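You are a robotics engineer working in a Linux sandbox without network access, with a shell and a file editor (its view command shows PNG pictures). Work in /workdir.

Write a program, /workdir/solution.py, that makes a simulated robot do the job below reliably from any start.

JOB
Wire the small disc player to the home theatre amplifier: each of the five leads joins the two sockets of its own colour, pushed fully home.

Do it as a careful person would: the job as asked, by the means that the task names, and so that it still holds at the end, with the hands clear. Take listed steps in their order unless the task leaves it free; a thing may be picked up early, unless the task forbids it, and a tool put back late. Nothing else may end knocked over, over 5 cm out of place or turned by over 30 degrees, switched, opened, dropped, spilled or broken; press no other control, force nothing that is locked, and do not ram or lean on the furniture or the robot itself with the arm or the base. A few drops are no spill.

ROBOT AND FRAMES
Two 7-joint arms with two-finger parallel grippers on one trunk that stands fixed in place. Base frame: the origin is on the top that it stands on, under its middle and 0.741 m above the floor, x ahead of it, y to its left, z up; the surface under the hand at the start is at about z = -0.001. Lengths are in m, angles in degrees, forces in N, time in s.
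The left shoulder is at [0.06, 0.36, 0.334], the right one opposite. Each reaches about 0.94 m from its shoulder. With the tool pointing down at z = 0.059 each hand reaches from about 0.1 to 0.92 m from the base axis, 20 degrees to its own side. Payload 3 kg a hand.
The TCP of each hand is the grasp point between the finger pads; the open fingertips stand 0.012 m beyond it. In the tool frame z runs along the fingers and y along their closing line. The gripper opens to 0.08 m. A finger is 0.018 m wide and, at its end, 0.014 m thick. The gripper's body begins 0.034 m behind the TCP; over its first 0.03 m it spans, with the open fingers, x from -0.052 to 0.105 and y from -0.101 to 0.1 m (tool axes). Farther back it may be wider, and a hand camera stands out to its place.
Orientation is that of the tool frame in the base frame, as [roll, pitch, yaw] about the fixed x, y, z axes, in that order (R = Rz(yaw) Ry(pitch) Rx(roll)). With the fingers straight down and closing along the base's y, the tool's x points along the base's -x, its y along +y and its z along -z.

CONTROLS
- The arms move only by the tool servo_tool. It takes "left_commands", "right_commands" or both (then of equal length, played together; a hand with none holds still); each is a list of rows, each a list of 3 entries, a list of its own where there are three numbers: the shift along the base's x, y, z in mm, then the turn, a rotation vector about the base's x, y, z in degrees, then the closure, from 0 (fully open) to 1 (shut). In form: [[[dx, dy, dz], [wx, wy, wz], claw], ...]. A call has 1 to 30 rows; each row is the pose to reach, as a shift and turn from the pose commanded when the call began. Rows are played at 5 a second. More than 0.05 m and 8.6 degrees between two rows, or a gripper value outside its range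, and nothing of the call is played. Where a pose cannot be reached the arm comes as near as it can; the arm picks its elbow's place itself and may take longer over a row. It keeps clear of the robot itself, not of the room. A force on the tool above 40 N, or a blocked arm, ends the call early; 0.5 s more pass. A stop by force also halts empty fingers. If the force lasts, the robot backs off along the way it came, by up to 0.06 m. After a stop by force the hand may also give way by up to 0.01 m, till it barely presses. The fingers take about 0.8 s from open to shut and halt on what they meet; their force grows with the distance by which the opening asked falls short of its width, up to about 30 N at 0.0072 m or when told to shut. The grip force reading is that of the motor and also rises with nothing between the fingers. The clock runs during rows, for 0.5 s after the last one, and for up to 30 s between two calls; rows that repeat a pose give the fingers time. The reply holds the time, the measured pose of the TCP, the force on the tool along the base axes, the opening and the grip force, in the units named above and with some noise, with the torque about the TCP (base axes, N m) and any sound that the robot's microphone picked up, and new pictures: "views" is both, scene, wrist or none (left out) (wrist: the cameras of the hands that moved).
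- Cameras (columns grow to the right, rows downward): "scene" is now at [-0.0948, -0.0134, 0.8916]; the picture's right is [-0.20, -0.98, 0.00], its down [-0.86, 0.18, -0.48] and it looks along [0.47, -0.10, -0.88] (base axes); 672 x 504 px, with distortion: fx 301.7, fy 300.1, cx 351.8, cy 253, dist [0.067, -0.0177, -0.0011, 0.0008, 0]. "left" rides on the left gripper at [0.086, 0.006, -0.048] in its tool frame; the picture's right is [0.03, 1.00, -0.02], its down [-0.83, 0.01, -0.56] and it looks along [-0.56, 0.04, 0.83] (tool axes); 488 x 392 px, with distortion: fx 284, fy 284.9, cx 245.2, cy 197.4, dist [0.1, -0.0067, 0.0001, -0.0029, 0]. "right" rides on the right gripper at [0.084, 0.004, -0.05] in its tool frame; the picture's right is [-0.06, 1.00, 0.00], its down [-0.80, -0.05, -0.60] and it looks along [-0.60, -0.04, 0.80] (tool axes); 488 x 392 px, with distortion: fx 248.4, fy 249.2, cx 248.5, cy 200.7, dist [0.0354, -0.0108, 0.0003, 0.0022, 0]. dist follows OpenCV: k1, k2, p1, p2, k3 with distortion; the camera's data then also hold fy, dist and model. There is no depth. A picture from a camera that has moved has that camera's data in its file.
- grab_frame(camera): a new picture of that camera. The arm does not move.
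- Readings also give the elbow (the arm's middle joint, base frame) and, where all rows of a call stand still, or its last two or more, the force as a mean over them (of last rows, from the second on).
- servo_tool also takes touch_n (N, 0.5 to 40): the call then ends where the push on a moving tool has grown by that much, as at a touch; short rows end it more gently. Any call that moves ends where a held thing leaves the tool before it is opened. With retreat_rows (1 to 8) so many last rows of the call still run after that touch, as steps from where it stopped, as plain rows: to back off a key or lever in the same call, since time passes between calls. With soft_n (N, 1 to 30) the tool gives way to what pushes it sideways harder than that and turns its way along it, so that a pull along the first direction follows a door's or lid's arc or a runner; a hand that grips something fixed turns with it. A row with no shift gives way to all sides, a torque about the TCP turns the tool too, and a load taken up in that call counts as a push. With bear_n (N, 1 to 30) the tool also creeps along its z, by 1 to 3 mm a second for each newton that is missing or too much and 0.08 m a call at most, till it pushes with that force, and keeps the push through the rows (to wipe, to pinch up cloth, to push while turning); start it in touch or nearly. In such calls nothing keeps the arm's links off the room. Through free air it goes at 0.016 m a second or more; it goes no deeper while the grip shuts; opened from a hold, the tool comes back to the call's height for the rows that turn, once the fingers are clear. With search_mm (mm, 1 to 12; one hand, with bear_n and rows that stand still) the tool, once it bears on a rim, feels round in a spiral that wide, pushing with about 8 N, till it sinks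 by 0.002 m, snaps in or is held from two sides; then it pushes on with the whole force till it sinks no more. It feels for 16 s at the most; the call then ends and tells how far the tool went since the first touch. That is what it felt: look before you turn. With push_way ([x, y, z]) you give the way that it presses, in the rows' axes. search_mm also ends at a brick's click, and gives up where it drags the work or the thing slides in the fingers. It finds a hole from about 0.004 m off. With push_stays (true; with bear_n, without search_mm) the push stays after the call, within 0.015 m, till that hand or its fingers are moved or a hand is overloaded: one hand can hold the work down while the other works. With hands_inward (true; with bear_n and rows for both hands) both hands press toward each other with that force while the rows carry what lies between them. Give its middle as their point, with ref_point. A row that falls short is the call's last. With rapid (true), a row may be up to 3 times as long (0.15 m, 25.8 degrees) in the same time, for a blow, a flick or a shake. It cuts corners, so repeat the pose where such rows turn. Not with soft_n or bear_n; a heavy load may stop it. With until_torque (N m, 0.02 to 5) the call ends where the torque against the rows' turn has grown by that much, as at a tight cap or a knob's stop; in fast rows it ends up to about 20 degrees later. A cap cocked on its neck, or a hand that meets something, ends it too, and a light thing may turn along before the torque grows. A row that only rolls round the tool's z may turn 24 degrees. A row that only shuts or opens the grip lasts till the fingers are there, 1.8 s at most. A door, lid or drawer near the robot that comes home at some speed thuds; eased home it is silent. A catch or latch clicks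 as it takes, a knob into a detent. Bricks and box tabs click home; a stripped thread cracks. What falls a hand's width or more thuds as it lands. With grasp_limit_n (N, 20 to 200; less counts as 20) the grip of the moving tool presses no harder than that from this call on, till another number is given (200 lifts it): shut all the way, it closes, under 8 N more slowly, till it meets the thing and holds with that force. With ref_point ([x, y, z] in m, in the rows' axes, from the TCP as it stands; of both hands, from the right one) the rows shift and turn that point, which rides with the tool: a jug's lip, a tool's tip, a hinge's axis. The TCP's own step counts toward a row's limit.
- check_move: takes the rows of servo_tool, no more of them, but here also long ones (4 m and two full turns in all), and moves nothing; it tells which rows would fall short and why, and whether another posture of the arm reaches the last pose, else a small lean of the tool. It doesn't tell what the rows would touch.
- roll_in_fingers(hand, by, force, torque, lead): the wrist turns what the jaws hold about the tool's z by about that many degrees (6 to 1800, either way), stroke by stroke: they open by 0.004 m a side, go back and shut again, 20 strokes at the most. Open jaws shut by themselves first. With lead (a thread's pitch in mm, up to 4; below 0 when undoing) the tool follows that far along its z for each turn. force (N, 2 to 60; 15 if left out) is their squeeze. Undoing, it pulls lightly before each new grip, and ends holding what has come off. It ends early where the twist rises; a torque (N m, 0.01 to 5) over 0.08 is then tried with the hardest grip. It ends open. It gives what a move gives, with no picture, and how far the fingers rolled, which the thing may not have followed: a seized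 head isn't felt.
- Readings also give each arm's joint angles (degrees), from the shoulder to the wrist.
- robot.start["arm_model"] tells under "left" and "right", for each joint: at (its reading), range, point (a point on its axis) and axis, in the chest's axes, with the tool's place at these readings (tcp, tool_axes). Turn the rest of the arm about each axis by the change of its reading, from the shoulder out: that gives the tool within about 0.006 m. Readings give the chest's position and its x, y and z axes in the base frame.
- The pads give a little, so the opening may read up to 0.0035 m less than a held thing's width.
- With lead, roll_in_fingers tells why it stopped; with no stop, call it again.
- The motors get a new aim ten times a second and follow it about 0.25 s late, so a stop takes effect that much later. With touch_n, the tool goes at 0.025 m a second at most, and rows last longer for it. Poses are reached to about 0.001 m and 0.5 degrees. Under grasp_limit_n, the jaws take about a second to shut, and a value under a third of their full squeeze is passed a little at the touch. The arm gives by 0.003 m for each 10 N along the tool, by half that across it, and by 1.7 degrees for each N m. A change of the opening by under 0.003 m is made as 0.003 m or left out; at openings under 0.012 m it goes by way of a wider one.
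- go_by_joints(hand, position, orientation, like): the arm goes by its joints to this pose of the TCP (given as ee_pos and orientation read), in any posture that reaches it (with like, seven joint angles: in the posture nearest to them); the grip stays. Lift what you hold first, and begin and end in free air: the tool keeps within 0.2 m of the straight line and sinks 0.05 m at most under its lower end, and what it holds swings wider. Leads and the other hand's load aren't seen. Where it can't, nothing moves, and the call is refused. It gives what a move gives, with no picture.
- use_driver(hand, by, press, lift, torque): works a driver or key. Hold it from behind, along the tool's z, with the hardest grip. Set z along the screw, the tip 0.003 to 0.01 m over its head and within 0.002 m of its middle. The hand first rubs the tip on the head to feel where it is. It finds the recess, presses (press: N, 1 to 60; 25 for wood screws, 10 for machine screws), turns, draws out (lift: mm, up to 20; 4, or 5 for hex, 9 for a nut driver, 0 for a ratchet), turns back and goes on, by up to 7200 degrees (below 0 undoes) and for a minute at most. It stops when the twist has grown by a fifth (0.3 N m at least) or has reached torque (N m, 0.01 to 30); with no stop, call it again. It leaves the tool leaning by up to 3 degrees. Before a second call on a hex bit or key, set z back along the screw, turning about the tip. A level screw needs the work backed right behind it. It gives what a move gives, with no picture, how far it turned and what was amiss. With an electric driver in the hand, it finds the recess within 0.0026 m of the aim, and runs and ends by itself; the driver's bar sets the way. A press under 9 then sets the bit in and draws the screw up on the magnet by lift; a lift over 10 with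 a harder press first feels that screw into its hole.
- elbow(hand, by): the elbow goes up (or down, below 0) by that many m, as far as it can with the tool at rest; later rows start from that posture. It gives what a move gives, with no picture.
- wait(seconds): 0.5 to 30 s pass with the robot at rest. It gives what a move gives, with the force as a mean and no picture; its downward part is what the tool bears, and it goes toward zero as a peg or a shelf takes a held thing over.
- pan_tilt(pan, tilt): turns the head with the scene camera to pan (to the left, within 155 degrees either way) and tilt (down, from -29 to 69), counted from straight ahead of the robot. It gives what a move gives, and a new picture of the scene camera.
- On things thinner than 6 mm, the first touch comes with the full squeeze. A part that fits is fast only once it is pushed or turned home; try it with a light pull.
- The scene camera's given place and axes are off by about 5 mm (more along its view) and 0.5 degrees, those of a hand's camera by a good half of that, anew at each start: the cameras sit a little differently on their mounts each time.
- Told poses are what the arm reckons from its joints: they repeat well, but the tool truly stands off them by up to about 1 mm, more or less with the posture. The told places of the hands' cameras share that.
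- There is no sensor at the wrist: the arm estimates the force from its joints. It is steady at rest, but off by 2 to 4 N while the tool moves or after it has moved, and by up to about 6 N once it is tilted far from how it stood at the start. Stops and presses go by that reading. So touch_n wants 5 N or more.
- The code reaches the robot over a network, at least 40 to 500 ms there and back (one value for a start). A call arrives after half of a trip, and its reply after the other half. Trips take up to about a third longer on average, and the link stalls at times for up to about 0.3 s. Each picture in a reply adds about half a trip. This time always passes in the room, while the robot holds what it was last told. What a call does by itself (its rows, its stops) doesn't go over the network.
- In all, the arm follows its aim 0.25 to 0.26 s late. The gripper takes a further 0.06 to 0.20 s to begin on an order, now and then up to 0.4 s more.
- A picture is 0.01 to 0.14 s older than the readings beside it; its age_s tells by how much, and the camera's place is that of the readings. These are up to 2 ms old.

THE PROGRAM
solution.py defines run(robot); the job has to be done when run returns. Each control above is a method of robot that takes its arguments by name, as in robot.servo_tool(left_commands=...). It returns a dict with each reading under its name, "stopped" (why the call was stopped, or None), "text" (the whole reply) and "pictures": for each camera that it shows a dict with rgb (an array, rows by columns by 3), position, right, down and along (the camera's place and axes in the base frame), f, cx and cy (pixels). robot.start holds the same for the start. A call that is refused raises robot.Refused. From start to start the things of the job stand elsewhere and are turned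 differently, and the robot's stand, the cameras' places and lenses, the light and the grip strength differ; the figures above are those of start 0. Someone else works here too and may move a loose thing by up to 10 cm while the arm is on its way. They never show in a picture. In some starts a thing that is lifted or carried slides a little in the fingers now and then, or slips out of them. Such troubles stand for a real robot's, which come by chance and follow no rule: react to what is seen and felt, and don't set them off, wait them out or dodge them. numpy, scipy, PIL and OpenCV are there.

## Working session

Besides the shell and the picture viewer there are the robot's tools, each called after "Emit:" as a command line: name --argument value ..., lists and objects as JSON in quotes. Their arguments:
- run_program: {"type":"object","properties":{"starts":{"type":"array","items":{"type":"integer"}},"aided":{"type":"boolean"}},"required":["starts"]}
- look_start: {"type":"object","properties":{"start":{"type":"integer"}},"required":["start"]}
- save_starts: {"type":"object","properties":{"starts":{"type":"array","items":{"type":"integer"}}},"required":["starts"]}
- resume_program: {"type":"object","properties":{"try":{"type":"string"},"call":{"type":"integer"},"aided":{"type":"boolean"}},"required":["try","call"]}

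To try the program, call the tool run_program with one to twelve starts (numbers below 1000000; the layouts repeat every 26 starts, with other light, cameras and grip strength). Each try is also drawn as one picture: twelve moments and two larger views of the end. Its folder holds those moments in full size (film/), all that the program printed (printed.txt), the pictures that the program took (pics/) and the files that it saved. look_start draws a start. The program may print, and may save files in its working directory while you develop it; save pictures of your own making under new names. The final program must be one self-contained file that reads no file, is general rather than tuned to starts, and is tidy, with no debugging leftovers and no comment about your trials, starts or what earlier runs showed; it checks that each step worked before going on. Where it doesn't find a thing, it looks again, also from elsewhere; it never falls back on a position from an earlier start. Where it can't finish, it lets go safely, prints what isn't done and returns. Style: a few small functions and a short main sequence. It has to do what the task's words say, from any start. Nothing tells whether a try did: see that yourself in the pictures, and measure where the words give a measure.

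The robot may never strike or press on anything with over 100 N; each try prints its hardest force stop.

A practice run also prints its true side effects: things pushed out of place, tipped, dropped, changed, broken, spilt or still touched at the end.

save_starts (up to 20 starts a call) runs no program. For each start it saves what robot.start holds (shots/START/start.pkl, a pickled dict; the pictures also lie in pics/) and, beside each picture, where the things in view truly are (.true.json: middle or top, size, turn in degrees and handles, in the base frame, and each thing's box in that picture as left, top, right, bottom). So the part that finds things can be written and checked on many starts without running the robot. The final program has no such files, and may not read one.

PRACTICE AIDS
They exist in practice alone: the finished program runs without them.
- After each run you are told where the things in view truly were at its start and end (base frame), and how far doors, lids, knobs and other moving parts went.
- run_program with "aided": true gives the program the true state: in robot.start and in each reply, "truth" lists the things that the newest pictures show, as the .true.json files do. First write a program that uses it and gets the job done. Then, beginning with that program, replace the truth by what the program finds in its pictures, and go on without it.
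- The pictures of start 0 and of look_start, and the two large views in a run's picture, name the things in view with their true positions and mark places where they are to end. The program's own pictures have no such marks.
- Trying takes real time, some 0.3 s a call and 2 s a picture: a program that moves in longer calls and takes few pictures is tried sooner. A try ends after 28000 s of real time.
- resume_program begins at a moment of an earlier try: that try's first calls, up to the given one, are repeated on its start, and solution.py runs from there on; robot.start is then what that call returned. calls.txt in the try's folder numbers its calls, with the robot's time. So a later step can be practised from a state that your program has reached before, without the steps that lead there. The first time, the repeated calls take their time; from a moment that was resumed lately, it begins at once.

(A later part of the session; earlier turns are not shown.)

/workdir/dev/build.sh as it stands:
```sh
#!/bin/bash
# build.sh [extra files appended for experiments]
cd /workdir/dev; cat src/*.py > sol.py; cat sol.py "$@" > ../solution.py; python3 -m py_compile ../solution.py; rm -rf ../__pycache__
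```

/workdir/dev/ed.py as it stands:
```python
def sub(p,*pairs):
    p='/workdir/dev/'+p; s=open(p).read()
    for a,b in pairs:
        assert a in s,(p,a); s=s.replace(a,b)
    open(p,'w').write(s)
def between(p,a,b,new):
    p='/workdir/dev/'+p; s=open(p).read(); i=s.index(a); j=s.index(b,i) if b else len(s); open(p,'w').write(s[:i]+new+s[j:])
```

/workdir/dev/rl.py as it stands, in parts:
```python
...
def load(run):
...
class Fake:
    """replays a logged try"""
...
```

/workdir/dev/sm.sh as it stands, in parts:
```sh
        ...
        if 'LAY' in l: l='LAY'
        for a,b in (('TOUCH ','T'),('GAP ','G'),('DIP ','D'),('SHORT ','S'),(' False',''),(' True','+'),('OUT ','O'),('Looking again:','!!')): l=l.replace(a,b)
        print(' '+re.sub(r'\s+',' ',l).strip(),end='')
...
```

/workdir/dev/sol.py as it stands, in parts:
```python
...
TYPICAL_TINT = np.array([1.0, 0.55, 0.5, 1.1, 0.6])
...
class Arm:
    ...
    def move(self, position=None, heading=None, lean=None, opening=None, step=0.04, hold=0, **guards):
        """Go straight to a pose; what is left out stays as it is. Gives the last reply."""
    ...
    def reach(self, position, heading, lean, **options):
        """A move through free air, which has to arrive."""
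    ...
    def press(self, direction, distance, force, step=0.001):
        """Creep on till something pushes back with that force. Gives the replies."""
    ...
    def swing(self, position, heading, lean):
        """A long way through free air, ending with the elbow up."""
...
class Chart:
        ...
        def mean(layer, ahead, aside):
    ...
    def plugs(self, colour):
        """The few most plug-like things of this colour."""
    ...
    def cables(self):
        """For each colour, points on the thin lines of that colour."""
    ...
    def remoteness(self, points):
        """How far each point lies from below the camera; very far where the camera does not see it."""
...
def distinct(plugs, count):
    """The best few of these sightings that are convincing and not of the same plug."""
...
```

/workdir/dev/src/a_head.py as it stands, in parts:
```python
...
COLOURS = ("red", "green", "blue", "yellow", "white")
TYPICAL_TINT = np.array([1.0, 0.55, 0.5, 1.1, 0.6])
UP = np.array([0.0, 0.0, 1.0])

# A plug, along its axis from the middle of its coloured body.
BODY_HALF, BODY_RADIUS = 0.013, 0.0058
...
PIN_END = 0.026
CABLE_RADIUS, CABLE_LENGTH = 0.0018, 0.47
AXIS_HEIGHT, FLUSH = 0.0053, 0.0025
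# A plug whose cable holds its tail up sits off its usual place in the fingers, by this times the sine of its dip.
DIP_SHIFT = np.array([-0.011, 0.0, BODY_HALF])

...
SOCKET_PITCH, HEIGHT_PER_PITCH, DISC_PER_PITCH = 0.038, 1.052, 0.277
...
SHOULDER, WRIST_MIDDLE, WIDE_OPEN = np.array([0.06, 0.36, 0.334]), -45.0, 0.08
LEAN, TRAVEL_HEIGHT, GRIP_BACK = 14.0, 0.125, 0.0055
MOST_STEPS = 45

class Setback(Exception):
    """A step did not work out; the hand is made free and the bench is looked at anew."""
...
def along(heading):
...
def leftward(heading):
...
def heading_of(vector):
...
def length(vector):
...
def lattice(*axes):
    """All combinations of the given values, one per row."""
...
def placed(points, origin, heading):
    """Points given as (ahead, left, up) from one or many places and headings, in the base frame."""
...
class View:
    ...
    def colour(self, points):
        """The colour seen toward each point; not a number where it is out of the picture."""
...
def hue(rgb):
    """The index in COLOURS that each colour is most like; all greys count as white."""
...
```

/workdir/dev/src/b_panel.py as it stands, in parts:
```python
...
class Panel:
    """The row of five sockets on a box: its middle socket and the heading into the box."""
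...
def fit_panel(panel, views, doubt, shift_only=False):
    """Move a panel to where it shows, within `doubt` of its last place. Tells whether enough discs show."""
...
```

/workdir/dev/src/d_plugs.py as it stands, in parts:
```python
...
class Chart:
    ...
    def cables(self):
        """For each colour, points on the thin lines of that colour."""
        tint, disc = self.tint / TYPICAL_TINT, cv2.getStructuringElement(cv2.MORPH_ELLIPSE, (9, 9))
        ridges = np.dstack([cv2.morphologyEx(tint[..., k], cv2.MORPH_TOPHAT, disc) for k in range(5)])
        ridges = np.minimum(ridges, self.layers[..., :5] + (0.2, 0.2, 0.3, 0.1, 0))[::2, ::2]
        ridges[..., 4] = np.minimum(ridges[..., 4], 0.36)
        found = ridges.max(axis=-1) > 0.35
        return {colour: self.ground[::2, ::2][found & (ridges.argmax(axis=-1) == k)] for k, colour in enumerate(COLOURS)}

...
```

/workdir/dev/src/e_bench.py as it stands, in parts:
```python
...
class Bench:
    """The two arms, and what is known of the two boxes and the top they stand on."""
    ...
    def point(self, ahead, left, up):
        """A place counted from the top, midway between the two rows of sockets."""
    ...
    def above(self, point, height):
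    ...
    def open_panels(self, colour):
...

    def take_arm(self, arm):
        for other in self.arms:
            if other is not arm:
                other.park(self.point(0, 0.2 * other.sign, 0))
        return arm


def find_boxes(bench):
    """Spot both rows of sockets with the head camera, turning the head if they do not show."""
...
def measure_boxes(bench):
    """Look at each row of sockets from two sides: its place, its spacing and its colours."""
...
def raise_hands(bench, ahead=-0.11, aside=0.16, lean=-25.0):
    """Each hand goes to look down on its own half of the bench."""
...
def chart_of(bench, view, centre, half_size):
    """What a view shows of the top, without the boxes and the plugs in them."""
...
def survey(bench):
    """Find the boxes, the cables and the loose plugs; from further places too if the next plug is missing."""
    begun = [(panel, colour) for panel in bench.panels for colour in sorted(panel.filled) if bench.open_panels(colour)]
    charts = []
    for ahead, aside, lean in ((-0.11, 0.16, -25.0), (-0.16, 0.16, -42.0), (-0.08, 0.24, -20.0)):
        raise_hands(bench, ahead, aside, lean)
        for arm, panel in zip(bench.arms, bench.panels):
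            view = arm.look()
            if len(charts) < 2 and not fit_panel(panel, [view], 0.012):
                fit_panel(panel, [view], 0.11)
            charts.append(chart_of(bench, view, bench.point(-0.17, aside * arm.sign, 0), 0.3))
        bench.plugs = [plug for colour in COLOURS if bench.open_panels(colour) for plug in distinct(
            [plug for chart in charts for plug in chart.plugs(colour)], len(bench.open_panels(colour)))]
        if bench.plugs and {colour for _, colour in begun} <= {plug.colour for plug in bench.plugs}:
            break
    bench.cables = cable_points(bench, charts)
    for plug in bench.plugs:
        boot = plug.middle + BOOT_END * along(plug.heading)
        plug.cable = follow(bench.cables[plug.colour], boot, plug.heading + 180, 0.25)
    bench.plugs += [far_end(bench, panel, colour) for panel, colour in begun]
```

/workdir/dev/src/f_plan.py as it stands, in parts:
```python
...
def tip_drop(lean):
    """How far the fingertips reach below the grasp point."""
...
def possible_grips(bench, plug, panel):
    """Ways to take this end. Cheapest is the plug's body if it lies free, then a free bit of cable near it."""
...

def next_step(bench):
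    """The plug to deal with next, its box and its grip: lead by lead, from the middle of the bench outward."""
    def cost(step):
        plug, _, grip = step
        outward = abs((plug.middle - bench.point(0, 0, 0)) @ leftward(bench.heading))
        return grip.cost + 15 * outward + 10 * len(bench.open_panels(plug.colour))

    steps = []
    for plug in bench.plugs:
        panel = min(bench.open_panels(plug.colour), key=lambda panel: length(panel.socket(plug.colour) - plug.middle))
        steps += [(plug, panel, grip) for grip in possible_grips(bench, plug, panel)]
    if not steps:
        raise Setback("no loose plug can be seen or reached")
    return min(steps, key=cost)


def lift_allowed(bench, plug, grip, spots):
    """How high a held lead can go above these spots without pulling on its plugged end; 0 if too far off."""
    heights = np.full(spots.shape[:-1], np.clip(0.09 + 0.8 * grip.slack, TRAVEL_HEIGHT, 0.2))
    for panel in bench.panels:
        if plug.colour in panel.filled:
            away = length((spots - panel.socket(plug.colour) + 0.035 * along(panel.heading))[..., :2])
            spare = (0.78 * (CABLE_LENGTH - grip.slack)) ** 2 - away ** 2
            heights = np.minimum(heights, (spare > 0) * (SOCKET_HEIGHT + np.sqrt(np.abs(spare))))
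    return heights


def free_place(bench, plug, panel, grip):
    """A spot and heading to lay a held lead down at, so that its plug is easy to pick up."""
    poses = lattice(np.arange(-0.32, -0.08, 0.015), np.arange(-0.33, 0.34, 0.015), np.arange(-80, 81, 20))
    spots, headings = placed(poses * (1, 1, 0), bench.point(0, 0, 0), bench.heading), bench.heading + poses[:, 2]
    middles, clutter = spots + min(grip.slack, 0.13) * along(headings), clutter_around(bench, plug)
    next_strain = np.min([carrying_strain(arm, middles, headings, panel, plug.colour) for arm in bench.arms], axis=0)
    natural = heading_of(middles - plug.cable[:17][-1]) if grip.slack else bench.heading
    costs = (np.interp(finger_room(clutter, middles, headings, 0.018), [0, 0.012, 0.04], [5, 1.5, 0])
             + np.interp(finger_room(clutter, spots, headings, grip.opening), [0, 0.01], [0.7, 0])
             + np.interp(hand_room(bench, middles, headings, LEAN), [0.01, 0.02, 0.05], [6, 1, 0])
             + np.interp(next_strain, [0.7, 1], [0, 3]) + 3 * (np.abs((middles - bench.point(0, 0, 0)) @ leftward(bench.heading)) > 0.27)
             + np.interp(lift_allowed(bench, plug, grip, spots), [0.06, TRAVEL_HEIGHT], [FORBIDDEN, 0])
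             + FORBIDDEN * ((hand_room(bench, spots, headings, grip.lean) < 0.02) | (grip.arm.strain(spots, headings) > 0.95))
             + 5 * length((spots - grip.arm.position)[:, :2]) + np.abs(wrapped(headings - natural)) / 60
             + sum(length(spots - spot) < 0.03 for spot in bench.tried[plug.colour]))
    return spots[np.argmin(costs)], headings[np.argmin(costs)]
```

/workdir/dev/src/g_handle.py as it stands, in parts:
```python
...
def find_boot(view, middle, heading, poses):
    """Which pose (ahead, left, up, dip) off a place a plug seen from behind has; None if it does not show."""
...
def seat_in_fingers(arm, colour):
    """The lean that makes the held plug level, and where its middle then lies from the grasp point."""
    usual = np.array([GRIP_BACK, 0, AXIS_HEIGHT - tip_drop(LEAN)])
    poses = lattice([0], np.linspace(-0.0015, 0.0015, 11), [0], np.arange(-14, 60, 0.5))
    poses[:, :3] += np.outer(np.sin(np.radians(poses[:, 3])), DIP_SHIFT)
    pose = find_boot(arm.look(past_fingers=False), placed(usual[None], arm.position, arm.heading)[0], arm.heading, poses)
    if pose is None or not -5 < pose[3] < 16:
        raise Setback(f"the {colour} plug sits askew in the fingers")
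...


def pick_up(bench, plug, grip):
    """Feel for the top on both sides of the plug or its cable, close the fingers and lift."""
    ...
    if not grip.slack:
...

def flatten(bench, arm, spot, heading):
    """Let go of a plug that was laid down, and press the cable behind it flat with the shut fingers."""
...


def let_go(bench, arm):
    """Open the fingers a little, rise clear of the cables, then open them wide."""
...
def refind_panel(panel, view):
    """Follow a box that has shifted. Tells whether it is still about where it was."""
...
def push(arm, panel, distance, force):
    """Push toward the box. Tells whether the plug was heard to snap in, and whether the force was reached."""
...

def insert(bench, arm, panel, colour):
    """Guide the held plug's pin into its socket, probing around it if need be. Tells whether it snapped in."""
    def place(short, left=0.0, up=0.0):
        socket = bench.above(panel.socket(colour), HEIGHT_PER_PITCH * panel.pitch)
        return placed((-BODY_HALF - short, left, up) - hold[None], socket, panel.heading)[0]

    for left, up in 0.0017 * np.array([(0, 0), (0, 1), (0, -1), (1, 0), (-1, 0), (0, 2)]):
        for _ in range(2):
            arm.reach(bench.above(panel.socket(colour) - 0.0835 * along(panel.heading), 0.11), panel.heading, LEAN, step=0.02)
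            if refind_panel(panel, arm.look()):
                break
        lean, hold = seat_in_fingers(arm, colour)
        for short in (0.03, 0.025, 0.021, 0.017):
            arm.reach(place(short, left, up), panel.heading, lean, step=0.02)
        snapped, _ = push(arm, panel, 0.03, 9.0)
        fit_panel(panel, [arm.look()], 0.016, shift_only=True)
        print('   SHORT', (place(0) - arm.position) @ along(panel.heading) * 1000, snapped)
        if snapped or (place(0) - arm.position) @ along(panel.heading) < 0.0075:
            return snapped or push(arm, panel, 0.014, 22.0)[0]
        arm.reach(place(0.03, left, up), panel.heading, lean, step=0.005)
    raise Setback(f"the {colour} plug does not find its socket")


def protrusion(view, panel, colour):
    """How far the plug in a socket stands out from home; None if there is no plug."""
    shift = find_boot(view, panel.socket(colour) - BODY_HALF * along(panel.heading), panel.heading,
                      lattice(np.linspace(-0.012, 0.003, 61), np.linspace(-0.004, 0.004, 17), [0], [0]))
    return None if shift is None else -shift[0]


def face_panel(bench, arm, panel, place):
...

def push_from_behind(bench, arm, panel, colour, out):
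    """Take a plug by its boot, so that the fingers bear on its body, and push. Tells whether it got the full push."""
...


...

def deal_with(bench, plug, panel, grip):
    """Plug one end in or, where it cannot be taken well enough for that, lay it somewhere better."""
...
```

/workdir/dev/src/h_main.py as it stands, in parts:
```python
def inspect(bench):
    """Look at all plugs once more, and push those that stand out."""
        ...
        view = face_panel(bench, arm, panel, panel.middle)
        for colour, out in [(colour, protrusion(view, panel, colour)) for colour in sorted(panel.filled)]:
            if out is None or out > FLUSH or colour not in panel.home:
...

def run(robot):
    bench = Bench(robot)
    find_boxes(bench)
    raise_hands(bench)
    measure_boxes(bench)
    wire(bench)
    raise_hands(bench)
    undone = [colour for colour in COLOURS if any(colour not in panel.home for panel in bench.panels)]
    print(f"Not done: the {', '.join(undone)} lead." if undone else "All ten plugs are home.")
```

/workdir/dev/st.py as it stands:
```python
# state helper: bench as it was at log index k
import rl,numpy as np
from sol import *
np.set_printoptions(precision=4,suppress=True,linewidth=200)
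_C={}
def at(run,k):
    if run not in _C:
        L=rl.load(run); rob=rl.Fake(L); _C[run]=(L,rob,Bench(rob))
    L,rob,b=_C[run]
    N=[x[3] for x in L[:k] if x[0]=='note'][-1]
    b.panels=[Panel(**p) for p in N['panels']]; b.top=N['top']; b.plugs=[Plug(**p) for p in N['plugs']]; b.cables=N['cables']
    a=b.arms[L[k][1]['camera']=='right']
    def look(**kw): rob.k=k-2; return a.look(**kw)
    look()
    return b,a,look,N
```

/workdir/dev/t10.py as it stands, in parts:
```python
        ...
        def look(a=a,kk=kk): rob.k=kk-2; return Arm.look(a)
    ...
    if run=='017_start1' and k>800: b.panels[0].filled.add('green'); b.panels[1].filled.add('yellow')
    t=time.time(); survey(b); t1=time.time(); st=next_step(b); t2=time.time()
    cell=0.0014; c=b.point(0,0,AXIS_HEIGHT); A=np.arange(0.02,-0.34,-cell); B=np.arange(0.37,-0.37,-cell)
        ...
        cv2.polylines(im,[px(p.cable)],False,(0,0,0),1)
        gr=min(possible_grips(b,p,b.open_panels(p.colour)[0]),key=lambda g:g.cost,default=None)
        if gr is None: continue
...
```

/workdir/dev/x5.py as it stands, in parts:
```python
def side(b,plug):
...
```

```bash
cd /workdir/dev && python3 - <<'E'
from ed import *
between('src/g_handle.py','def pick_up','def flatten','''def aim_at_plug(bench, view, plug):
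    """The spot and heading for the fingers, from a close view of the plug."""
    sightings = chart_of(bench, view, plug.middle, 0.06).plugs(plug.colour)
    seen = distinct([near for near in sightings if length(near.middle - plug.middle) < 0.016
                     and abs((near.middle - plug.middle) @ leftward(plug.heading)) < 0.008], 1)
    if not seen:
        raise Setback(f"the {plug.colour} plug is not where it was seen")
    middle, heading = seen[0].middle, seen[0].heading
    pose = find_boot(view, middle, heading, lattice(np.linspace(-0.005, 0.003, 33), [-0.0007, 0, 0.0007], [0], [0]))
    return middle + ((-0.001 if pose is None else pose[0]) - GRIP_BACK) * along(heading), heading


def aim_at_cable(bench, view, plug, grip):
    """The spot and heading for the fingers, from a close view of the cable."""
    offsets = chart_of(bench, view, grip.spot, 0.06).cables()[plug.colour] - grip.spot
    aside = offsets[(np.abs(offsets @ along(grip.heading)) < 0.007) & (length(offsets) < 0.02)] @ leftward(grip.heading)
    if len(aside) < 2:
        raise Setback(f"the {plug.colour} cable is not where it was seen")
    print('   AIM', aside[np.abs(aside - min(aside, key=abs)) < 0.006].mean() * 1000)
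    return grip.spot + aside[np.abs(aside - min(aside, key=abs)) < 0.006].mean() * leftward(grip.heading), grip.heading


def pick_up(bench, plug, grip):
    """Feel for the top on both sides of the plug or its cable, close the fingers and lift a little."""
    arm = bench.take_arm(grip.arm)
    arm.move(opening=grip.opening)
    arm.swing(bench.above(grip.spot, TRAVEL_HEIGHT), grip.heading, grip.lean)
    spot, heading = aim_at_cable(bench, arm.look(), plug, grip) if grip.slack else aim_at_plug(bench, arm.look(), plug)
    arm.reach(bench.above(spot, 0.09), heading, grip.lean, step=0.02)
    arm.reach(bench.above(spot, tip_drop(grip.lean) + 0.015), heading, grip.lean, touch_n=10)
    arm.press(-UP, 0.022, 6.0)
    felt = arm.position[2] - tip_drop(grip.lean)
    print('   TOUCH', (felt - bench.top) * 1000)
    if felt > bench.top + (0.0065 if grip.slack else 0.0028):
        raise Setback(f"something lies beside the {plug.colour} lead")
    arm.move(opening=0.0)
    print('   GAP', arm.gap * 1000)
    if not arm.holding or not (arm.gap < 0.0045 if grip.slack else 0.0085 < arm.gap < 0.0115):
        arm.move(opening=grip.opening)
        raise Setback(f"the {plug.colour} lead is not alone in the fingers")
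    arm.reach(bench.above(spot, 0.04), heading, grip.lean, step=0.008)
    if grip.slack:
        held = arm.position + arm.rotation.apply(lattice([0.012, 0.013, 0.014], [-0.0007, 0, 0.0007], [0.01]))
        if COLOURS[hue(np.median(arm.look(past_fingers=False).colour(held), axis=0))] != plug.colour:
            arm.move(opening=grip.opening)
            raise Setback(f"the fingers took another cable than the {plug.colour} one")
    else:
        bench.top = felt


def lay_down(bench, plug, panel, grip):
    """Lower what is held while drawing back, so that a dangling plug comes to lie ahead of the fingers.

    A lead that pulls taut on the way is put back where it was taken.
    """
    arm, low = grip.arm, tip_drop(grip.lean) + 0.012
    spot, heading = free_place(bench, plug, panel, grip)
    print('   LAY', spot, heading)
    crest = spot + 0.6 * min(grip.slack, 0.13) * along(heading)
    way = [(bench.above(arm.position, CARRY_HEIGHT), arm.heading),
           (bench.above(crest, max(lift_allowed(bench, plug, grip, crest), CARRY_HEIGHT)), heading),
           (bench.above(spot, low), heading)]
    if any(arm.move(*pose, grip.lean, touch_n=8)["stopped"] for pose in way):
        print('   TAUT')
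        spot, heading = grip.spot, grip.heading
        for height in (0.07, low):
            arm.move(bench.above(spot, height), heading, grip.lean, touch_n=15)
    arm.press(-UP, 0.012, 6.0)
    if not grip.slack:
        flatten(bench, arm, spot - 0.035 * along(heading), heading)


''')
between('src/g_handle.py','def insert','def protrusion','''def insert(bench, arm, panel, colour):
    """Guide the held plug's pin into its socket, probing around it if need be. Tells whether it snapped in."""
    def place(short, left=0.0, up=0.0):
        socket = bench.above(panel.socket(colour), HEIGHT_PER_PITCH * panel.pitch)
        return placed((-BODY_HALF - short, left, up) - hold[None], socket, panel.heading)[0]

    def entered():
        print('   SHORT', (place(0) - arm.position) @ along(panel.heading) * 1000, snapped)
        return (place(0) - arm.position) @ along(panel.heading) < PIN_END - BODY_HALF - 0.003

    arm.reach(bench.above(arm.position, CARRY_HEIGHT), arm.heading, LEAN, step=0.012)
    for left, up in PROBES:
        for _ in range(2):
            before = bench.above(panel.socket(colour) - 0.0835 * along(panel.heading), CARRY_HEIGHT - 0.005)
            arm.reach(before, panel.heading, LEAN, step=0.02)
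            if refind_panel(panel, arm.look()):
                break
        lean, hold = seat_in_fingers(arm, colour)
        for short in (0.03, 0.025, 0.021, 0.018):
            arm.reach(place(short, left, up), panel.heading, lean, step=0.02)
        snapped, _ = push(arm, panel, 0.03, 9.0)
        if entered():
            fit_panel(panel, [arm.look()], 0.016, shift_only=True)
        if snapped or entered():
            return push(arm, panel, 0.014, 22.0)[0] or snapped
        arm.reach(place(0.03, left, up), panel.heading, lean, step=0.005)
    raise Setback(f"the {colour} plug does not find its socket")


''')
between('src/g_handle.py','def push_from_behind','def deal_with','''def push_from_behind(bench, arm, panel, colour, out, snapped):
    """Take a plug by its boot, so that the fingers bear on its body, and push harder till it has snapped in."""
    behind = panel.socket(colour) - (np.clip(out, 0, 0.005) + 0.0405) * along(panel.heading)
    arm.reach(bench.above(behind, 0.08), panel.heading, LEAN + 2, opening=0.018, hold=2)
    arm.reach(bench.above(behind, HEIGHT_PER_PITCH * panel.pitch + 0.003), panel.heading, LEAN + 2, touch_n=10)
    arm.move(opening=0.0)
    if not arm.holding:
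        panel.filled.discard(colour)
        raise Setback(f"the fingers feel no plug in the {colour} socket")
    for force in (22.0, 29.0, 35.0):
        heard, pressed = push(arm, panel, 0.022, force)
        if snapped or heard or not (pressed and arm.holding):
            break
    print('   BOOT', force, 's' * heard + 'p' * pressed, arm.gap * 1000)
    return snapped or heard, bool(pressed and arm.holding)


def push_home(bench, arm, panel, colour, snapped):
    """Push a plug till it is seen to sit flush after a snap or the full push, following the box if that gives way."""
    pressed = False
    panel.home.discard(colour)
    for _ in range(8):
        panel.filled.add(colour)
        out = protrusion(face_panel(bench, arm, panel, (panel.middle + panel.socket(colour)) / 2), panel, colour)
        if out is None:
            panel.filled.discard(colour)
            raise Setback(f"the {colour} plug is not in its socket")
        if (snapped or pressed) and out < (FLUSH if snapped and pressed else FLUSH / 2):
            return panel.home.add(colour)
        try:
            snapped, pressed = push_from_behind(bench, arm, panel, colour, out, snapped)
        finally:
            let_go(bench, arm)
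    raise Setback(f"the {colour} plug does not go home")


''')
sub('src/g_handle.py',("not -5 < pose[3] < 16","not -4 < pose[3] < 16"))
sub('src/a_head.py',("0.0053, 0.0025","0.0053, 0.003"),("[-0.011, 0.0, BODY_HALF]","[-0.014, 0.0, BODY_HALF]"),
("LEAN, TRAVEL_HEIGHT, GRIP_BACK = 14.0, 0.125, 0.0055\n","LEAN, TRAVEL_HEIGHT, CARRY_HEIGHT, GRIP_BACK = 14.0, 0.125, 0.115, 0.0045\nPROBES = 0.0017 * np.array([(0, 0), (0, 1), (0, -1), (1, 0), (-1, 0), (0, 2), (1, 1), (-1, 1)])\n"))
between('src/h_main.py','        for colour, out in','def run','''        for colour, out in [(colour, protrusion(view, panel, colour)) for colour in COLOURS]:
            if colour in panel.filled if out is None else out > FLUSH or colour not in panel.home:
                push_home(bench, arm, panel, colour, colour in panel.home)


# ---------------------------------------------------------------- the job

def wire(bench):
    """Take one step after another, each after a fresh look, till all plugs are seen to be home."""
    inspections = 0
    for _ in range(MOST_STEPS):
        try:
            survey(bench)
            step = next_step(bench)
            if step:
                deal_with(bench, *step)
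                continue
            inspections += 1
            inspect(bench)
            if not bench.undone():
                return
        except Setback as setback:
            print(f"Looking again: {setback}.")
        if inspections == 4:
            return


''')
between('src/h_main.py','def run',None,'''def run(robot):
    bench = Bench(robot)
    try:
        find_boxes(bench)
        raise_hands(bench)
        measure_boxes(bench)
        wire(bench)
        raise_hands(bench)
    except Setback as setback:
        print(f"Stopping: {setback}.")
    undone = bench.undone()
    print(f"Leads that are not done: {', '.join(undone)}." if undone else "All ten plugs are home.")
''')
sub('src/e_bench.py',("    def take_arm(self","""    def undone(self):
        return [colour for colour in COLOURS if sum(colour in panel.home for panel in self.panels) < 2]

    def left_of_middle(self, points):
        return (points - self.point(0, 0, 0)) @ leftward(self.heading)

    def take_arm(self"""),
("        if bench.plugs and {colour for _, colour in begun} <= {plug.colour for plug in bench.plugs}:","        seen = {plug.colour for plug in bench.plugs}\n        if (seen or not bench.undone()) and all(colour in seen for _, colour in begun):"))
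between('src/f_plan.py','def next_step','def lift_allowed','''def destination(bench, plug):
    """The box for this end. The left strand of a loose lead goes to the left box, so that no loop forms."""
    panels, ends = bench.open_panels(plug.colour), [end for end in bench.plugs if end.colour == plug.colour]
    if len(panels) == 1:
        return panels[0]
    centre = np.median(np.vstack([bench.cables[plug.colour], plug.cable]), axis=0)
    other = next((end.cable[:14].mean(axis=0) for end in ends if end is not plug), centre)
    onward = np.mean([end.middle for end in ends], axis=0) - centre if len(ends) == 2 else 0.0
    left = leftward(heading_of(onward + 0.05 * along(bench.heading)))
    return panels[0] if (plug.cable[:14].mean(axis=0) - other) @ left > 0 else panels[1]


def next_step(bench):
    """The plug to deal with next, its box and its grip; None if there is none.

    Lead by lead from the middle of the bench outward, and first the end that moves away from the other one.
    """
    def cost(step):
        plug, panel, grip = step
        outward = abs(np.mean([bench.left_of_middle(end.middle) for end in bench.plugs if end.colour == plug.colour]))
        if len(bench.open_panels(plug.colour)) == 1:
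            return grip.cost
        away = (panel.socket(plug.colour) - plug.middle) @ leftward(bench.heading) * (1 if panel is bench.panels[0] else -1)
        return grip.cost + 8 + 25 * outward + np.interp(away, [0, 0.08], [3.5, 0])

    ends = [(plug, destination(bench, plug)) for plug in bench.plugs]
    return min([(*end, grip) for end in ends for grip in possible_grips(bench, *end)], key=cost, default=None)


''')
sub('src/f_plan.py',("3 * (np.abs((middles - bench.point(0, 0, 0)) @ leftward(bench.heading)) > 0.27)","3 * (np.abs(bench.left_of_middle(middles)) > 0.27)\n             + 4 * np.abs(bench.left_of_middle(middles) - bench.left_of_middle(panel.socket(plug.colour)))"))
E
sed -i "s/('TOUCH ','T'),/('TOUCH ','T'),('AIM ','a'),/" sm.sh
./build.sh; sed -i 's/st=next_step(b)/b.tried={c:[] for c in COLOURS}; st=next_step(b); st[2].arm.position=st[2].spot/; s/gr=min(possible_grips(b,p,b.open_panels(p.colour)\[0\])/cv2.putText(im,"PA"[destination(b,p) is b.panels[1]],tuple(map(int,px(p.middle+0.03*along(p.heading)))),0,0.4,(255,255,255)); gr=min(possible_grips(b,p,destination(b,p))/' t10.py; python3 t10.py 023_start{2,9,10,11,13,20}:21 019_start5:21 023_start13:58 023_start20:229
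```

```text
21 1.53 0.27 yellow 0.8 [array([-0.3, -0.1,  0.7]), array([0., 0., 0.])]
21 1.42 0.4 yellow 0.7 [array([0., 0., 0.]), array([-0.1, -0.1,  0.1])]
21 1.53 0.39 yellow 0.5 [array([ 0.1, -0.2, -0.1]), array([-0.1,  0. ,  0.1])]
21 1.45 0.31 white 0.8 [array([-0.4,  0.1,  0.8]), array([-1.3,  0.3,  1.9])]
21 1.63 0.42 yellow 3.0 [array([ 0. ,  0.1, -0.2]), array([-0.2, -0.2,  0.7])]
21 1.56 0.32 yellow 2.7 [array([0., 0., 0.]), array([0., 0., 0.])]
21 1.61 0.33 yellow 0.5 [array([0., 0., 0.]), array([ 0., -0.,  0.])]
58 1.68 0.46 red 3.5 [array([ 0. ,  0.1, -0.3]), array([-0.6, -0.4,  1.1])]
229 1.1 0.23 white 2.8 [array([0., 0., 0.]), array([ 0.1,  0. , -0.3])]
```

View /workdir/dev/m.png

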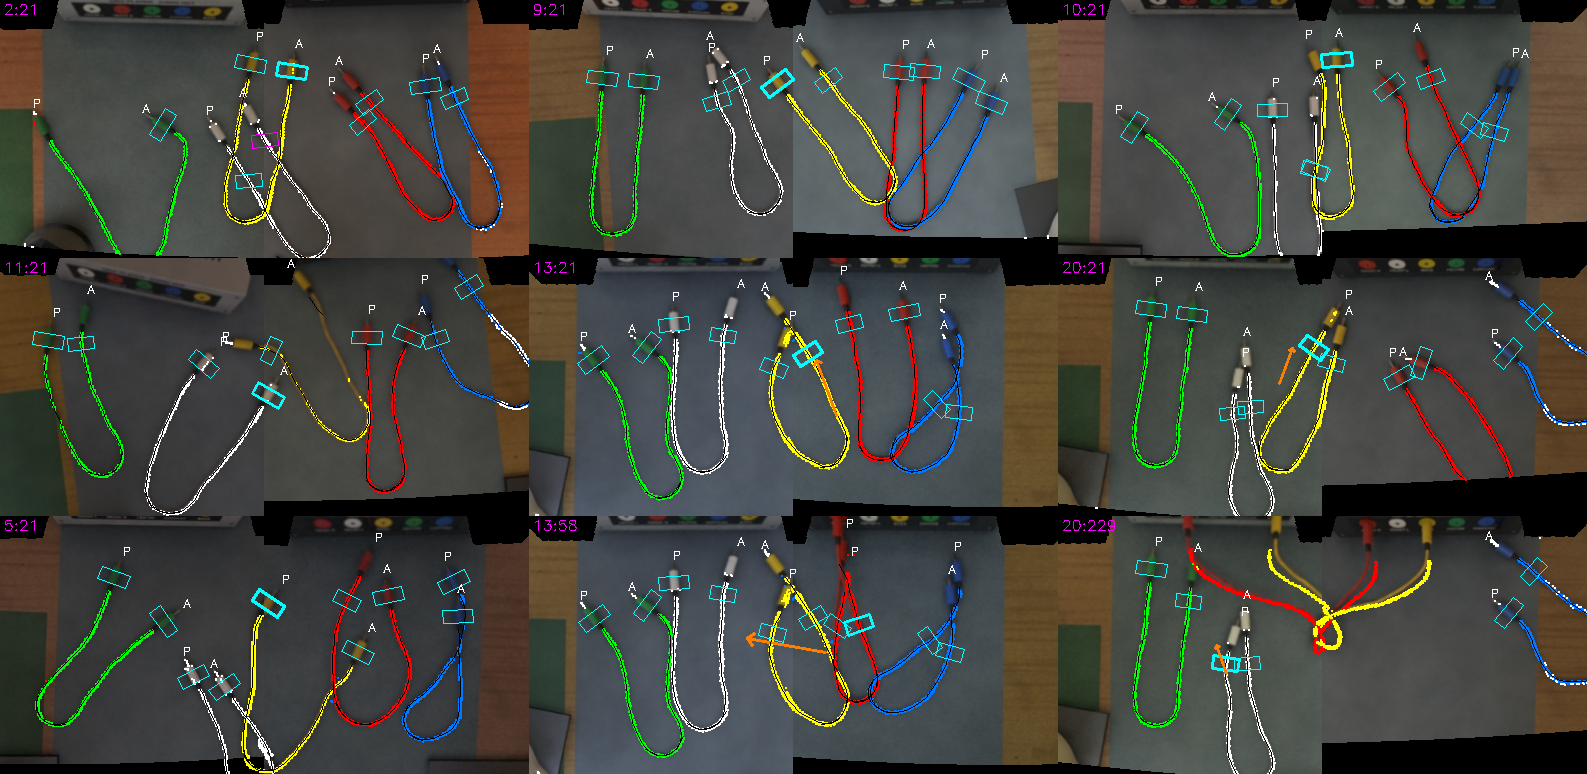

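```bash
cd /workdir/dev && cat > t18.py <<'E'
from st import *
import sys,sol
disc=cv2.getStructuringElement(cv2.MORPH_ELLIPSE,(9,9))
for run in sys.argv[1:]:
    L=rl.load(run); N=L[22][3]; rob=rl.Fake(L); b=Bench(rob); b.panels=[Panel(**p) for p in N['panels']]; b.top=N['top']; o=[]
    for a,k in zip(b.arms,(19,21)):
        rob.k=k-2; c=chart_of(b,a.look(),b.point(-0.17,0.16*a.sign,0),0.3); t=c.tint/TYPICAL_TINT
        R=np.dstack([cv2.morphologyEx(t[...,j],cv2.MORPH_TOPHAT,disc) for j in range(5)])
        for col in COLOURS:
            j=COLOURS.index(col); P=np.vstack([p['cable'] for p in N['plugs'] if p['colour']==col]); P=P[c.remoteness(P)<0.22]
            if len(P)>8: o.append('%s%s %.2f/%.2f(%.2f)'%(a.side[0],col[:3],np.median(c.at(R[...,j],P)),np.median(c.at(c.layers[...,j],P)),max(np.median(c.at(R[...,i],P)) for i in range(4) if i!=j)))
    print(run,' '.join(o))
E
python3 t18.py 023_start{2,9,10,11,13,20} 019_start5
```

```text
023_start2 lgre 0.69/0.76(0.03) lyel 0.47/0.55(0.20) lwhi 0.89/0.68(0.05) rred 0.71/0.80(0.00) rblu 0.86/0.64(0.01) ryel 0.52/0.57(0.21) rwhi 0.85/0.68(0.06)
023_start9 lgre 0.66/0.70(0.00) lyel 0.59/0.68(0.15) lwhi 0.83/0.70(0.06) rred 0.71/0.67(0.12) rblu 0.73/0.77(0.00) ryel 0.64/0.66(0.17) rwhi 0.81/0.76(0.13)
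023_start10 lgre 0.75/0.80(0.01) lyel 0.47/0.51(0.16) lwhi 0.61/0.53(0.06) rred 0.71/0.69(0.01) rblu 0.58/0.52(0.00) ryel 0.55/0.62(0.20) rwhi 0.50/0.31(0.05)
023_start11 lgre 0.57/0.64(0.00) lyel 0.00/-0.00(0.01) lwhi 0.82/0.72(0.06) rred 0.54/0.67(0.00) rblu 0.47/0.41(0.01) ryel 0.36/0.43(0.15) rwhi 0.51/0.41(0.05)
023_start13 lgre 0.62/0.53(0.00) lyel 0.43/0.47(0.11) lwhi 1.07/0.99(0.15) rred 0.81/0.79(0.12) rblu 0.68/0.82(0.00) ryel 0.73/0.72(0.19)
023_start20 lgre 0.64/0.76(0.01) lyel 0.57/0.72(0.19) lwhi 0.83/0.71(0.09) rred 0.74/0.79(0.08) rblu 1.62/0.67(0.00) ryel 0.45/0.51(0.14)
019_start5 lgre 0.67/0.68(0.00) lyel 0.73/0.77(0.20) lwhi 1.25/1.09(0.11) rred 0.59/0.69(0.02) rblu 0.60/0.74(0.00) ryel 0.39/0.49(0.14) rwhi 0.00/-0.64(0.06)
```

```bash
cd /workdir/dev && python3 - <<'E'
from ed import *
sub('src/a_head.py',("TYPICAL_TINT = np.array([1.0, 0.55, 0.5, 1.1, 0.6])\n","TYPICAL_TINT = np.array([1.0, 0.55, 0.5, 1.1, 0.6])\nCABLE_TINT = np.array([0.95, 0.55, 0.47, 0.82, 0.6])\n"))
sub('src/d_plugs.py',("tint, disc = self.tint / TYPICAL_TINT,","tint, disc = self.tint / CABLE_TINT,"))
E
./build.sh dbg2.py dbg.py; rm -rf ../runs/0{0,1}[0-8]_*/pics
```

```text
(no output)
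```

Emit:
run_program --starts '[13,20,16,18,21,22]'

```text
start 13: the program ran to its end; ended at 1994 s after 1232 calls; force stops 0; side effects: none; picture: runs/024_start13/film.png
truly, at the start (base frame, m): green signal lead middle [0.214, 0.159, -0.004]; green signal plug middle [0.302, 0.26, -0.001], turned 139.0 degrees; green signal plug middle [0.333, 0.191, -0.001], turned 154.0 degrees; white signal lead middle [0.266, 0.097, -0.004]; white signal plug middle [0.374, 0.158, -0.001], turned 106.0 degrees; white signal plug middle [0.409, 0.084, -0.001], turned 85.0 degrees; yellow signal lead middle [0.3, -0.046, -0.004]; yellow signal plug middle [0.384, 0.001, 0.0], turned 83.0 degrees; yellow signal plug middle [0.425, 0.025, -0.001], turned 140.0 degrees; red signal lead middle [0.337, -0.146, -0.003]; red signal plug middle [0.461, -0.066, -0.001], turned 114.0 degrees; red signal plug middle [0.458, -0.152, -0.001], turned 113.0 degrees; blue signal lead middle [0.322, -0.229, -0.003]; blue signal plug middle [0.456, -0.216, -0.001], turned 133.0 degrees; blue signal plug middle [0.418, -0.223, 0.0], turned 119.0 degrees; small disc player middle [0.535, 0.174, 0.028], turned -78.0 degrees
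truly, at the end (base frame, m): green signal lead middle [0.39, -0.024, 0.017]; green signal plug middle [0.444, 0.157, 0.034], turned 101.0 degrees; green signal plug middle [0.506, -0.179, 0.034], turned 102.0 degrees; white signal lead middle [0.374, 0.05, 0.013]; white signal plug middle [0.43, 0.233, 0.034], turned 101.0 degrees; white signal plug middle [0.49, -0.103, 0.034], turned 102.0 degrees; yellow signal lead middle [0.365, -0.055, 0.007]; yellow signal plug middle [0.453, 0.08, 0.033], turned 103.0 degrees; yellow signal plug middle [0.498, -0.141, 0.034], turned 102.0 degrees; red signal lead middle [0.388, 0.045, 0.026]; red signal plug middle [0.437, 0.195, 0.034], turned 102.0 degrees; red signal plug middle [0.482, -0.066, 0.034], turned 102.0 degrees; blue signal lead middle [0.397, -0.06, 0.017]; blue signal plug middle [0.513, -0.217, 0.034], turned -79.0 degrees; blue signal plug middle [0.452, 0.119, 0.034], turned -79.0 degrees; home theatre amplifier middle [0.599, -0.12, 0.042], turned -78.0 degrees

start 20: the program ran to its end; ended at 1135 s after 681 calls; force stops 0; side effects: none; picture: runs/024_start20/film.png
truly, at the start (base frame, m): green signal lead middle [0.246, 0.204, -0.005]; green signal plug middle [0.373, 0.239, -0.002], turned 93.0 degrees; green signal plug middle [0.376, 0.181, -0.002], turned 93.0 degrees; white signal lead middle [0.189, 0.069, -0.005]; white signal plug middle [0.297, 0.102, -0.002], turned 89.0 degrees; white signal plug middle [0.327, 0.096, -0.002], turned 107.0 degrees; yellow signal lead middle [0.268, 0.008, -0.005]; yellow signal plug middle [0.403, -0.013, -0.002], turned 70.0 degrees; yellow signal plug middle [0.381, -0.028, -0.002], turned 84.0 degrees; red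 signal lead middle [0.27, -0.226, -0.005]; red signal plug middle [0.34, -0.118, -0.002], turned 130.0 degrees; red signal plug middle [0.362, -0.143, -0.002], turned 170.0 degrees; blue signal lead middle [0.383, -0.358, -0.005]; blue signal plug middle [0.4, -0.26, -0.002], turned 151.0 degrees; blue signal plug middle [0.483, -0.241, -0.002], turned 157.0 degrees; small disc player middle [0.53, 0.172, 0.025], turned -81.0 degrees
truly, at the end (base frame, m): green signal lead middle [0.376, -0.023, 0.024]; green signal plug middle [0.435, 0.158, 0.032], turned -81.0 degrees; green signal plug middle [0.488, -0.171, 0.032], turned -82.0 degrees; white signal lead middle [0.362, 0.052, 0.011]; white signal plug middle [0.424, 0.231, 0.032], turned 100.0 degrees; white signal plug middle [0.476, -0.097, 0.032], turned 98.0 degrees; yellow signal lead middle [0.351, -0.045, 0.007]; yellow signal plug middle [0.446, 0.084, 0.032], turned 99.0 degrees; yellow signal plug middle [0.482, -0.134, 0.032], turned 99.0 degrees; red signal lead middle [0.342, 0.056, 0.012]; red signal plug middle [0.429, 0.194, 0.032], turned 99.0 degrees; red signal plug middle [0.47, -0.061, 0.032], turned 99.0 degrees; blue signal lead middle [0.376, -0.057, 0.015]; blue signal plug middle [0.441, 0.121, 0.032], turned 100.0 degrees; blue signal plug middle [0.494, -0.208, 0.032], turned 99.0 degrees; home theatre amplifier middle [0.58, -0.119, 0.039], turned -81.0 degrees
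All ten plugs are home.

start 16: the program ran to its end; ended at 1770 s after 1134 calls; force stops 0; side effects: none; picture: runs/024_start16/film.png
truly, at the start (base frame, m): green signal lead middle [0.22, 0.195, -0.005]; green signal plug middle [0.353, 0.183, -0.002], turned 53.0 degrees; green signal plug middle [0.322, 0.122, -0.002], turned 97.0 degrees; white signal lead middle [0.239, 0.022, -0.005]; white signal plug middle [0.368, 0.094, -0.002], turned 115.0 degrees; white signal plug middle [0.362, -0.013, -0.002], turned 95.0 degrees; yellow signal lead middle [0.265, -0.124, -0.005]; yellow signal plug middle [0.392, -0.131, -0.002], turned 104.0 degrees; yellow signal plug middle [0.388, -0.154, -0.002], turned 91.0 degrees; red signal lead middle [0.326, -0.195, -0.005]; red signal plug middle [0.458, -0.165, -0.002], turned 82.0 degrees; red signal plug middle [0.451, -0.223, -0.002], turned 82.0 degrees; blue signal lead middle [0.298, -0.313, -0.005]; blue signal plug middle [0.427, -0.283, -0.002], turned 102.0 degrees; blue signal plug middle [0.421, -0.38, -0.002], turned 71.0 degrees; small disc player middle [0.529, 0.112, 0.026], turned -95.0 degrees
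truly, at the end (base frame, m): green signal lead middle [0.428, -0.077, 0.012]; green signal plug middle [0.476, 0.113, 0.033], turned 100.0 degrees; green signal plug middle [0.535, -0.236, 0.033], turned 100.0 degrees; white signal lead middle [0.413, -0.003, 0.011]; white signal plug middle [0.462, 0.188, 0.033], turned 100.0 degrees; white signal plug middle [0.521, -0.162, 0.033], turned 100.0 degrees; yellow signal lead middle [0.395, -0.097, 0.008]; yellow signal plug middle [0.483, 0.037, 0.031], turned 102.0 degrees; yellow signal plug middle [0.528, -0.199, 0.033], turned 100.0 degrees; red signal lead middle [0.388, -0.01, 0.012]; red signal plug middle [0.469, 0.15, 0.033], turned 100.0 degrees; red signal plug middle [0.514, -0.125, 0.033], turned 100.0 degrees; blue signal lead middle [0.428, -0.113, 0.019]; blue signal plug middle [0.482, 0.076, 0.033], turned 101.0 degrees; blue signal plug middle [0.541, -0.273, 0.033], turned 99.0 degrees; home theatre amplifier middle [0.627, -0.181, 0.04], turned -80.0 degrees

start 18: the program ran to its end; ended at 904 s after 585 calls; force stops 0; side effects: none; picture: runs/024_start18/film.png
truly, at the start (base frame, m): green signal lead middle [0.208, 0.217, -0.001]; green signal plug middle [0.308, 0.289, 0.002], turned 135.0 degrees; green signal plug middle [0.328, 0.159, 0.002], turned 39.0 degrees; white signal lead middle [0.231, -0.056, 0.0]; white signal plug middle [0.32, 0.04, 0.002], turned 122.0 degrees; white signal plug middle [0.356, -0.007, 0.002], turned 123.0 degrees; yellow signal lead middle [0.274, -0.073, -0.001]; yellow signal plug middle [0.403, -0.048, 0.002], turned 90.0 degrees; yellow signal plug middle [0.403, -0.107, 0.002], turned 89.0 degrees; red signal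 lead middle [0.308, -0.217, 0.0]; red signal plug middle [0.422, -0.163, 0.002], turned 123.0 degrees; red signal plug middle [0.441, -0.201, 0.002], turned 105.0 degrees; blue signal lead middle [0.345, -0.267, -0.001]; blue signal plug middle [0.476, -0.277, 0.002], turned 91.0 degrees; blue signal plug middle [0.469, -0.293, 0.002], turned 86.0 degrees; small disc player middle [0.567, 0.104, 0.03], turned -77.0 degrees
truly, at the end (base frame, m): green signal lead middle [0.408, -0.082, 0.018]; green signal plug middle [0.479, 0.087, 0.036], turned 100.0 degrees; green signal plug middle [0.532, -0.223, 0.036], turned 99.0 degrees; white signal lead middle [0.397, -0.011, 0.015]; white signal plug middle [0.466, 0.162, 0.036], turned 100.0 degrees; white signal plug middle [0.52, -0.148, 0.036], turned 99.0 degrees; yellow signal lead middle [0.393, -0.106, 0.011]; yellow signal plug middle [0.492, 0.011, 0.036], turned 100.0 degrees; yellow signal plug middle [0.526, -0.186, 0.036], turned 100.0 degrees; red signal lead middle [0.392, -0.019, 0.018]; red signal plug middle [0.473, 0.124, 0.036], turned 100.0 degrees; red signal plug middle [0.513, -0.11, 0.036], turned 100.0 degrees; blue signal lead middle [0.417, -0.125, 0.021]; blue signal plug middle [0.539, -0.261, 0.036], turned -81.0 degrees; blue signal plug middle [0.486, 0.049, 0.036], turned -80.0 degrees; home theatre amplifier middle [0.627, -0.168, 0.044], turned -80.0 degrees
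All ten plugs are home.

start 21: the program ran to its end; ended at 1227 s after 667 calls; force stops 0; side effects: none; picture: runs/024_start21/film.png
truly, at the start (base frame, m): green signal lead middle [0.166, 0.132, -0.007]; green signal plug middle [0.26, 0.163, -0.004], turned 68.0 degrees; green signal plug middle [0.316, 0.108, -0.004], turned 102.0 degrees; white signal lead middle [0.251, -0.004, -0.005]; white signal plug middle [0.357, 0.088, -0.004], turned 124.0 degrees; white signal plug middle [0.366, 0.035, -0.004], turned 114.0 degrees; yellow signal lead middle [0.304, -0.074, -0.007]; yellow signal plug middle [0.426, -0.024, -0.004], turned 100.0 degrees; yellow signal plug middle [0.436, -0.082, -0.004], turned 100.0 degrees; red signal lead middle [0.327, -0.16, -0.007]; red signal plug middle [0.464, -0.147, -0.004], turned 128.0 degrees; red signal plug middle [0.42, -0.142, -0.004], turned 130.0 degrees; blue signal lead middle [0.321, -0.304, -0.007]; blue signal plug middle [0.416, -0.299, -0.004], turned 81.0 degrees; blue signal plug middle [0.472, -0.329, -0.004], turned 88.0 degrees; small disc player middle [0.555, 0.089, 0.024], turned -79.0 degrees
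truly, at the end (base frame, m): green signal lead middle [0.421, -0.112, 0.015]; green signal plug middle [0.477, 0.073, 0.031], turned 102.0 degrees; green signal plug middle [0.536, -0.268, 0.031], turned 105.0 degrees; white signal lead middle [0.416, -0.043, 0.014]; white signal plug middle [0.463, 0.149, 0.031], turned 102.0 degrees; white signal plug middle [0.515, -0.194, 0.031], turned 106.0 degrees; yellow signal lead middle [0.417, -0.125, 0.007]; yellow signal plug middle [0.491, -0.002, 0.031], turned 101.0 degrees; yellow signal plug middle [0.525, -0.231, 0.031], turned 106.0 degrees; red signal lead middle [0.382, -0.033, 0.009]; red signal plug middle [0.47, 0.111, 0.031], turned 101.0 degrees; red signal plug middle [0.504, -0.157, 0.031], turned 106.0 degrees; blue signal lead middle [0.43, -0.15, 0.015]; blue signal plug middle [0.485, 0.036, 0.031], turned 102.0 degrees; blue signal plug middle [0.547, -0.305, 0.03], turned 105.0 degrees; home theatre amplifier middle [0.624, -0.203, 0.038], turned -74.0 degrees
All ten plugs are home.

start 22: the program ran to its end; ended at 1329 s after 771 calls; force stops 0; side effects: none; picture: runs/024_start22/film.png
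truly, at the start (base frame, m): green signal lead middle [0.211, 0.122, 0.001]; green signal plug middle [0.291, 0.15, 0.003], turned 58.0 degrees; green signal plug middle [0.366, 0.061, 0.003], turned 79.0 degrees; white signal lead middle [0.28, 0.044, 0.0]; white signal plug middle [0.403, 0.092, 0.003], turned 98.0 degrees; white signal plug middle [0.412, 0.035, 0.003], turned 98.0 degrees; yellow signal lead middle [0.297, -0.109, 0.0]; yellow signal plug middle [0.391, -0.02, 0.003], turned 129.0 degrees; yellow signal plug middle [0.415, -0.055, 0.003], turned 109.0 degrees; red signal lead middle [0.271, -0.258, 0.0]; red signal plug middle [0.372, -0.164, 0.003], turned 151.0 degrees; red signal plug middle [0.345, -0.181, 0.004], turned 158.0 degrees; blue signal lead middle [0.329, -0.326, 0.0]; blue signal plug middle [0.457, -0.232, 0.003], turned 140.0 degrees; blue signal plug middle [0.417, -0.314, 0.003], turned 139.0 degrees; small disc player middle [0.556, 0.112, 0.031], turned -85.0 degrees
truly, at the end (base frame, m): green signal lead middle [0.383, -0.072, 0.019]; green signal plug middle [0.462, 0.106, 0.037], turned 93.0 degrees; green signal plug middle [0.471, -0.243, 0.037], turned 99.0 degrees; white signal lead middle [0.376, 0.002, 0.017]; white signal plug middle [0.458, 0.181, 0.037], turned 93.0 degrees; white signal plug middle [0.457, -0.169, 0.038], turned 100.0 degrees; yellow signal lead middle [0.375, -0.091, 0.018]; yellow signal plug middle [0.466, 0.03, 0.037], turned -87.0 degrees; yellow signal plug middle [0.464, -0.206, 0.037], turned -81.0 degrees; red signal lead middle [0.352, 0.004, 0.019]; red signal plug middle [0.452, -0.131, 0.037], turned -81.0 degrees; red signal plug middle [0.46, 0.144, 0.037], turned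 -87.0 degrees; blue signal lead middle [0.396, -0.111, 0.033]; blue signal plug middle [0.477, -0.28, 0.038], turned 99.0 degrees; blue signal plug middle [0.464, 0.068, 0.038], turned 93.0 degrees; home theatre amplifier middle [0.564, -0.189, 0.045], turned -80.0 degrees
All ten plugs are home.
```

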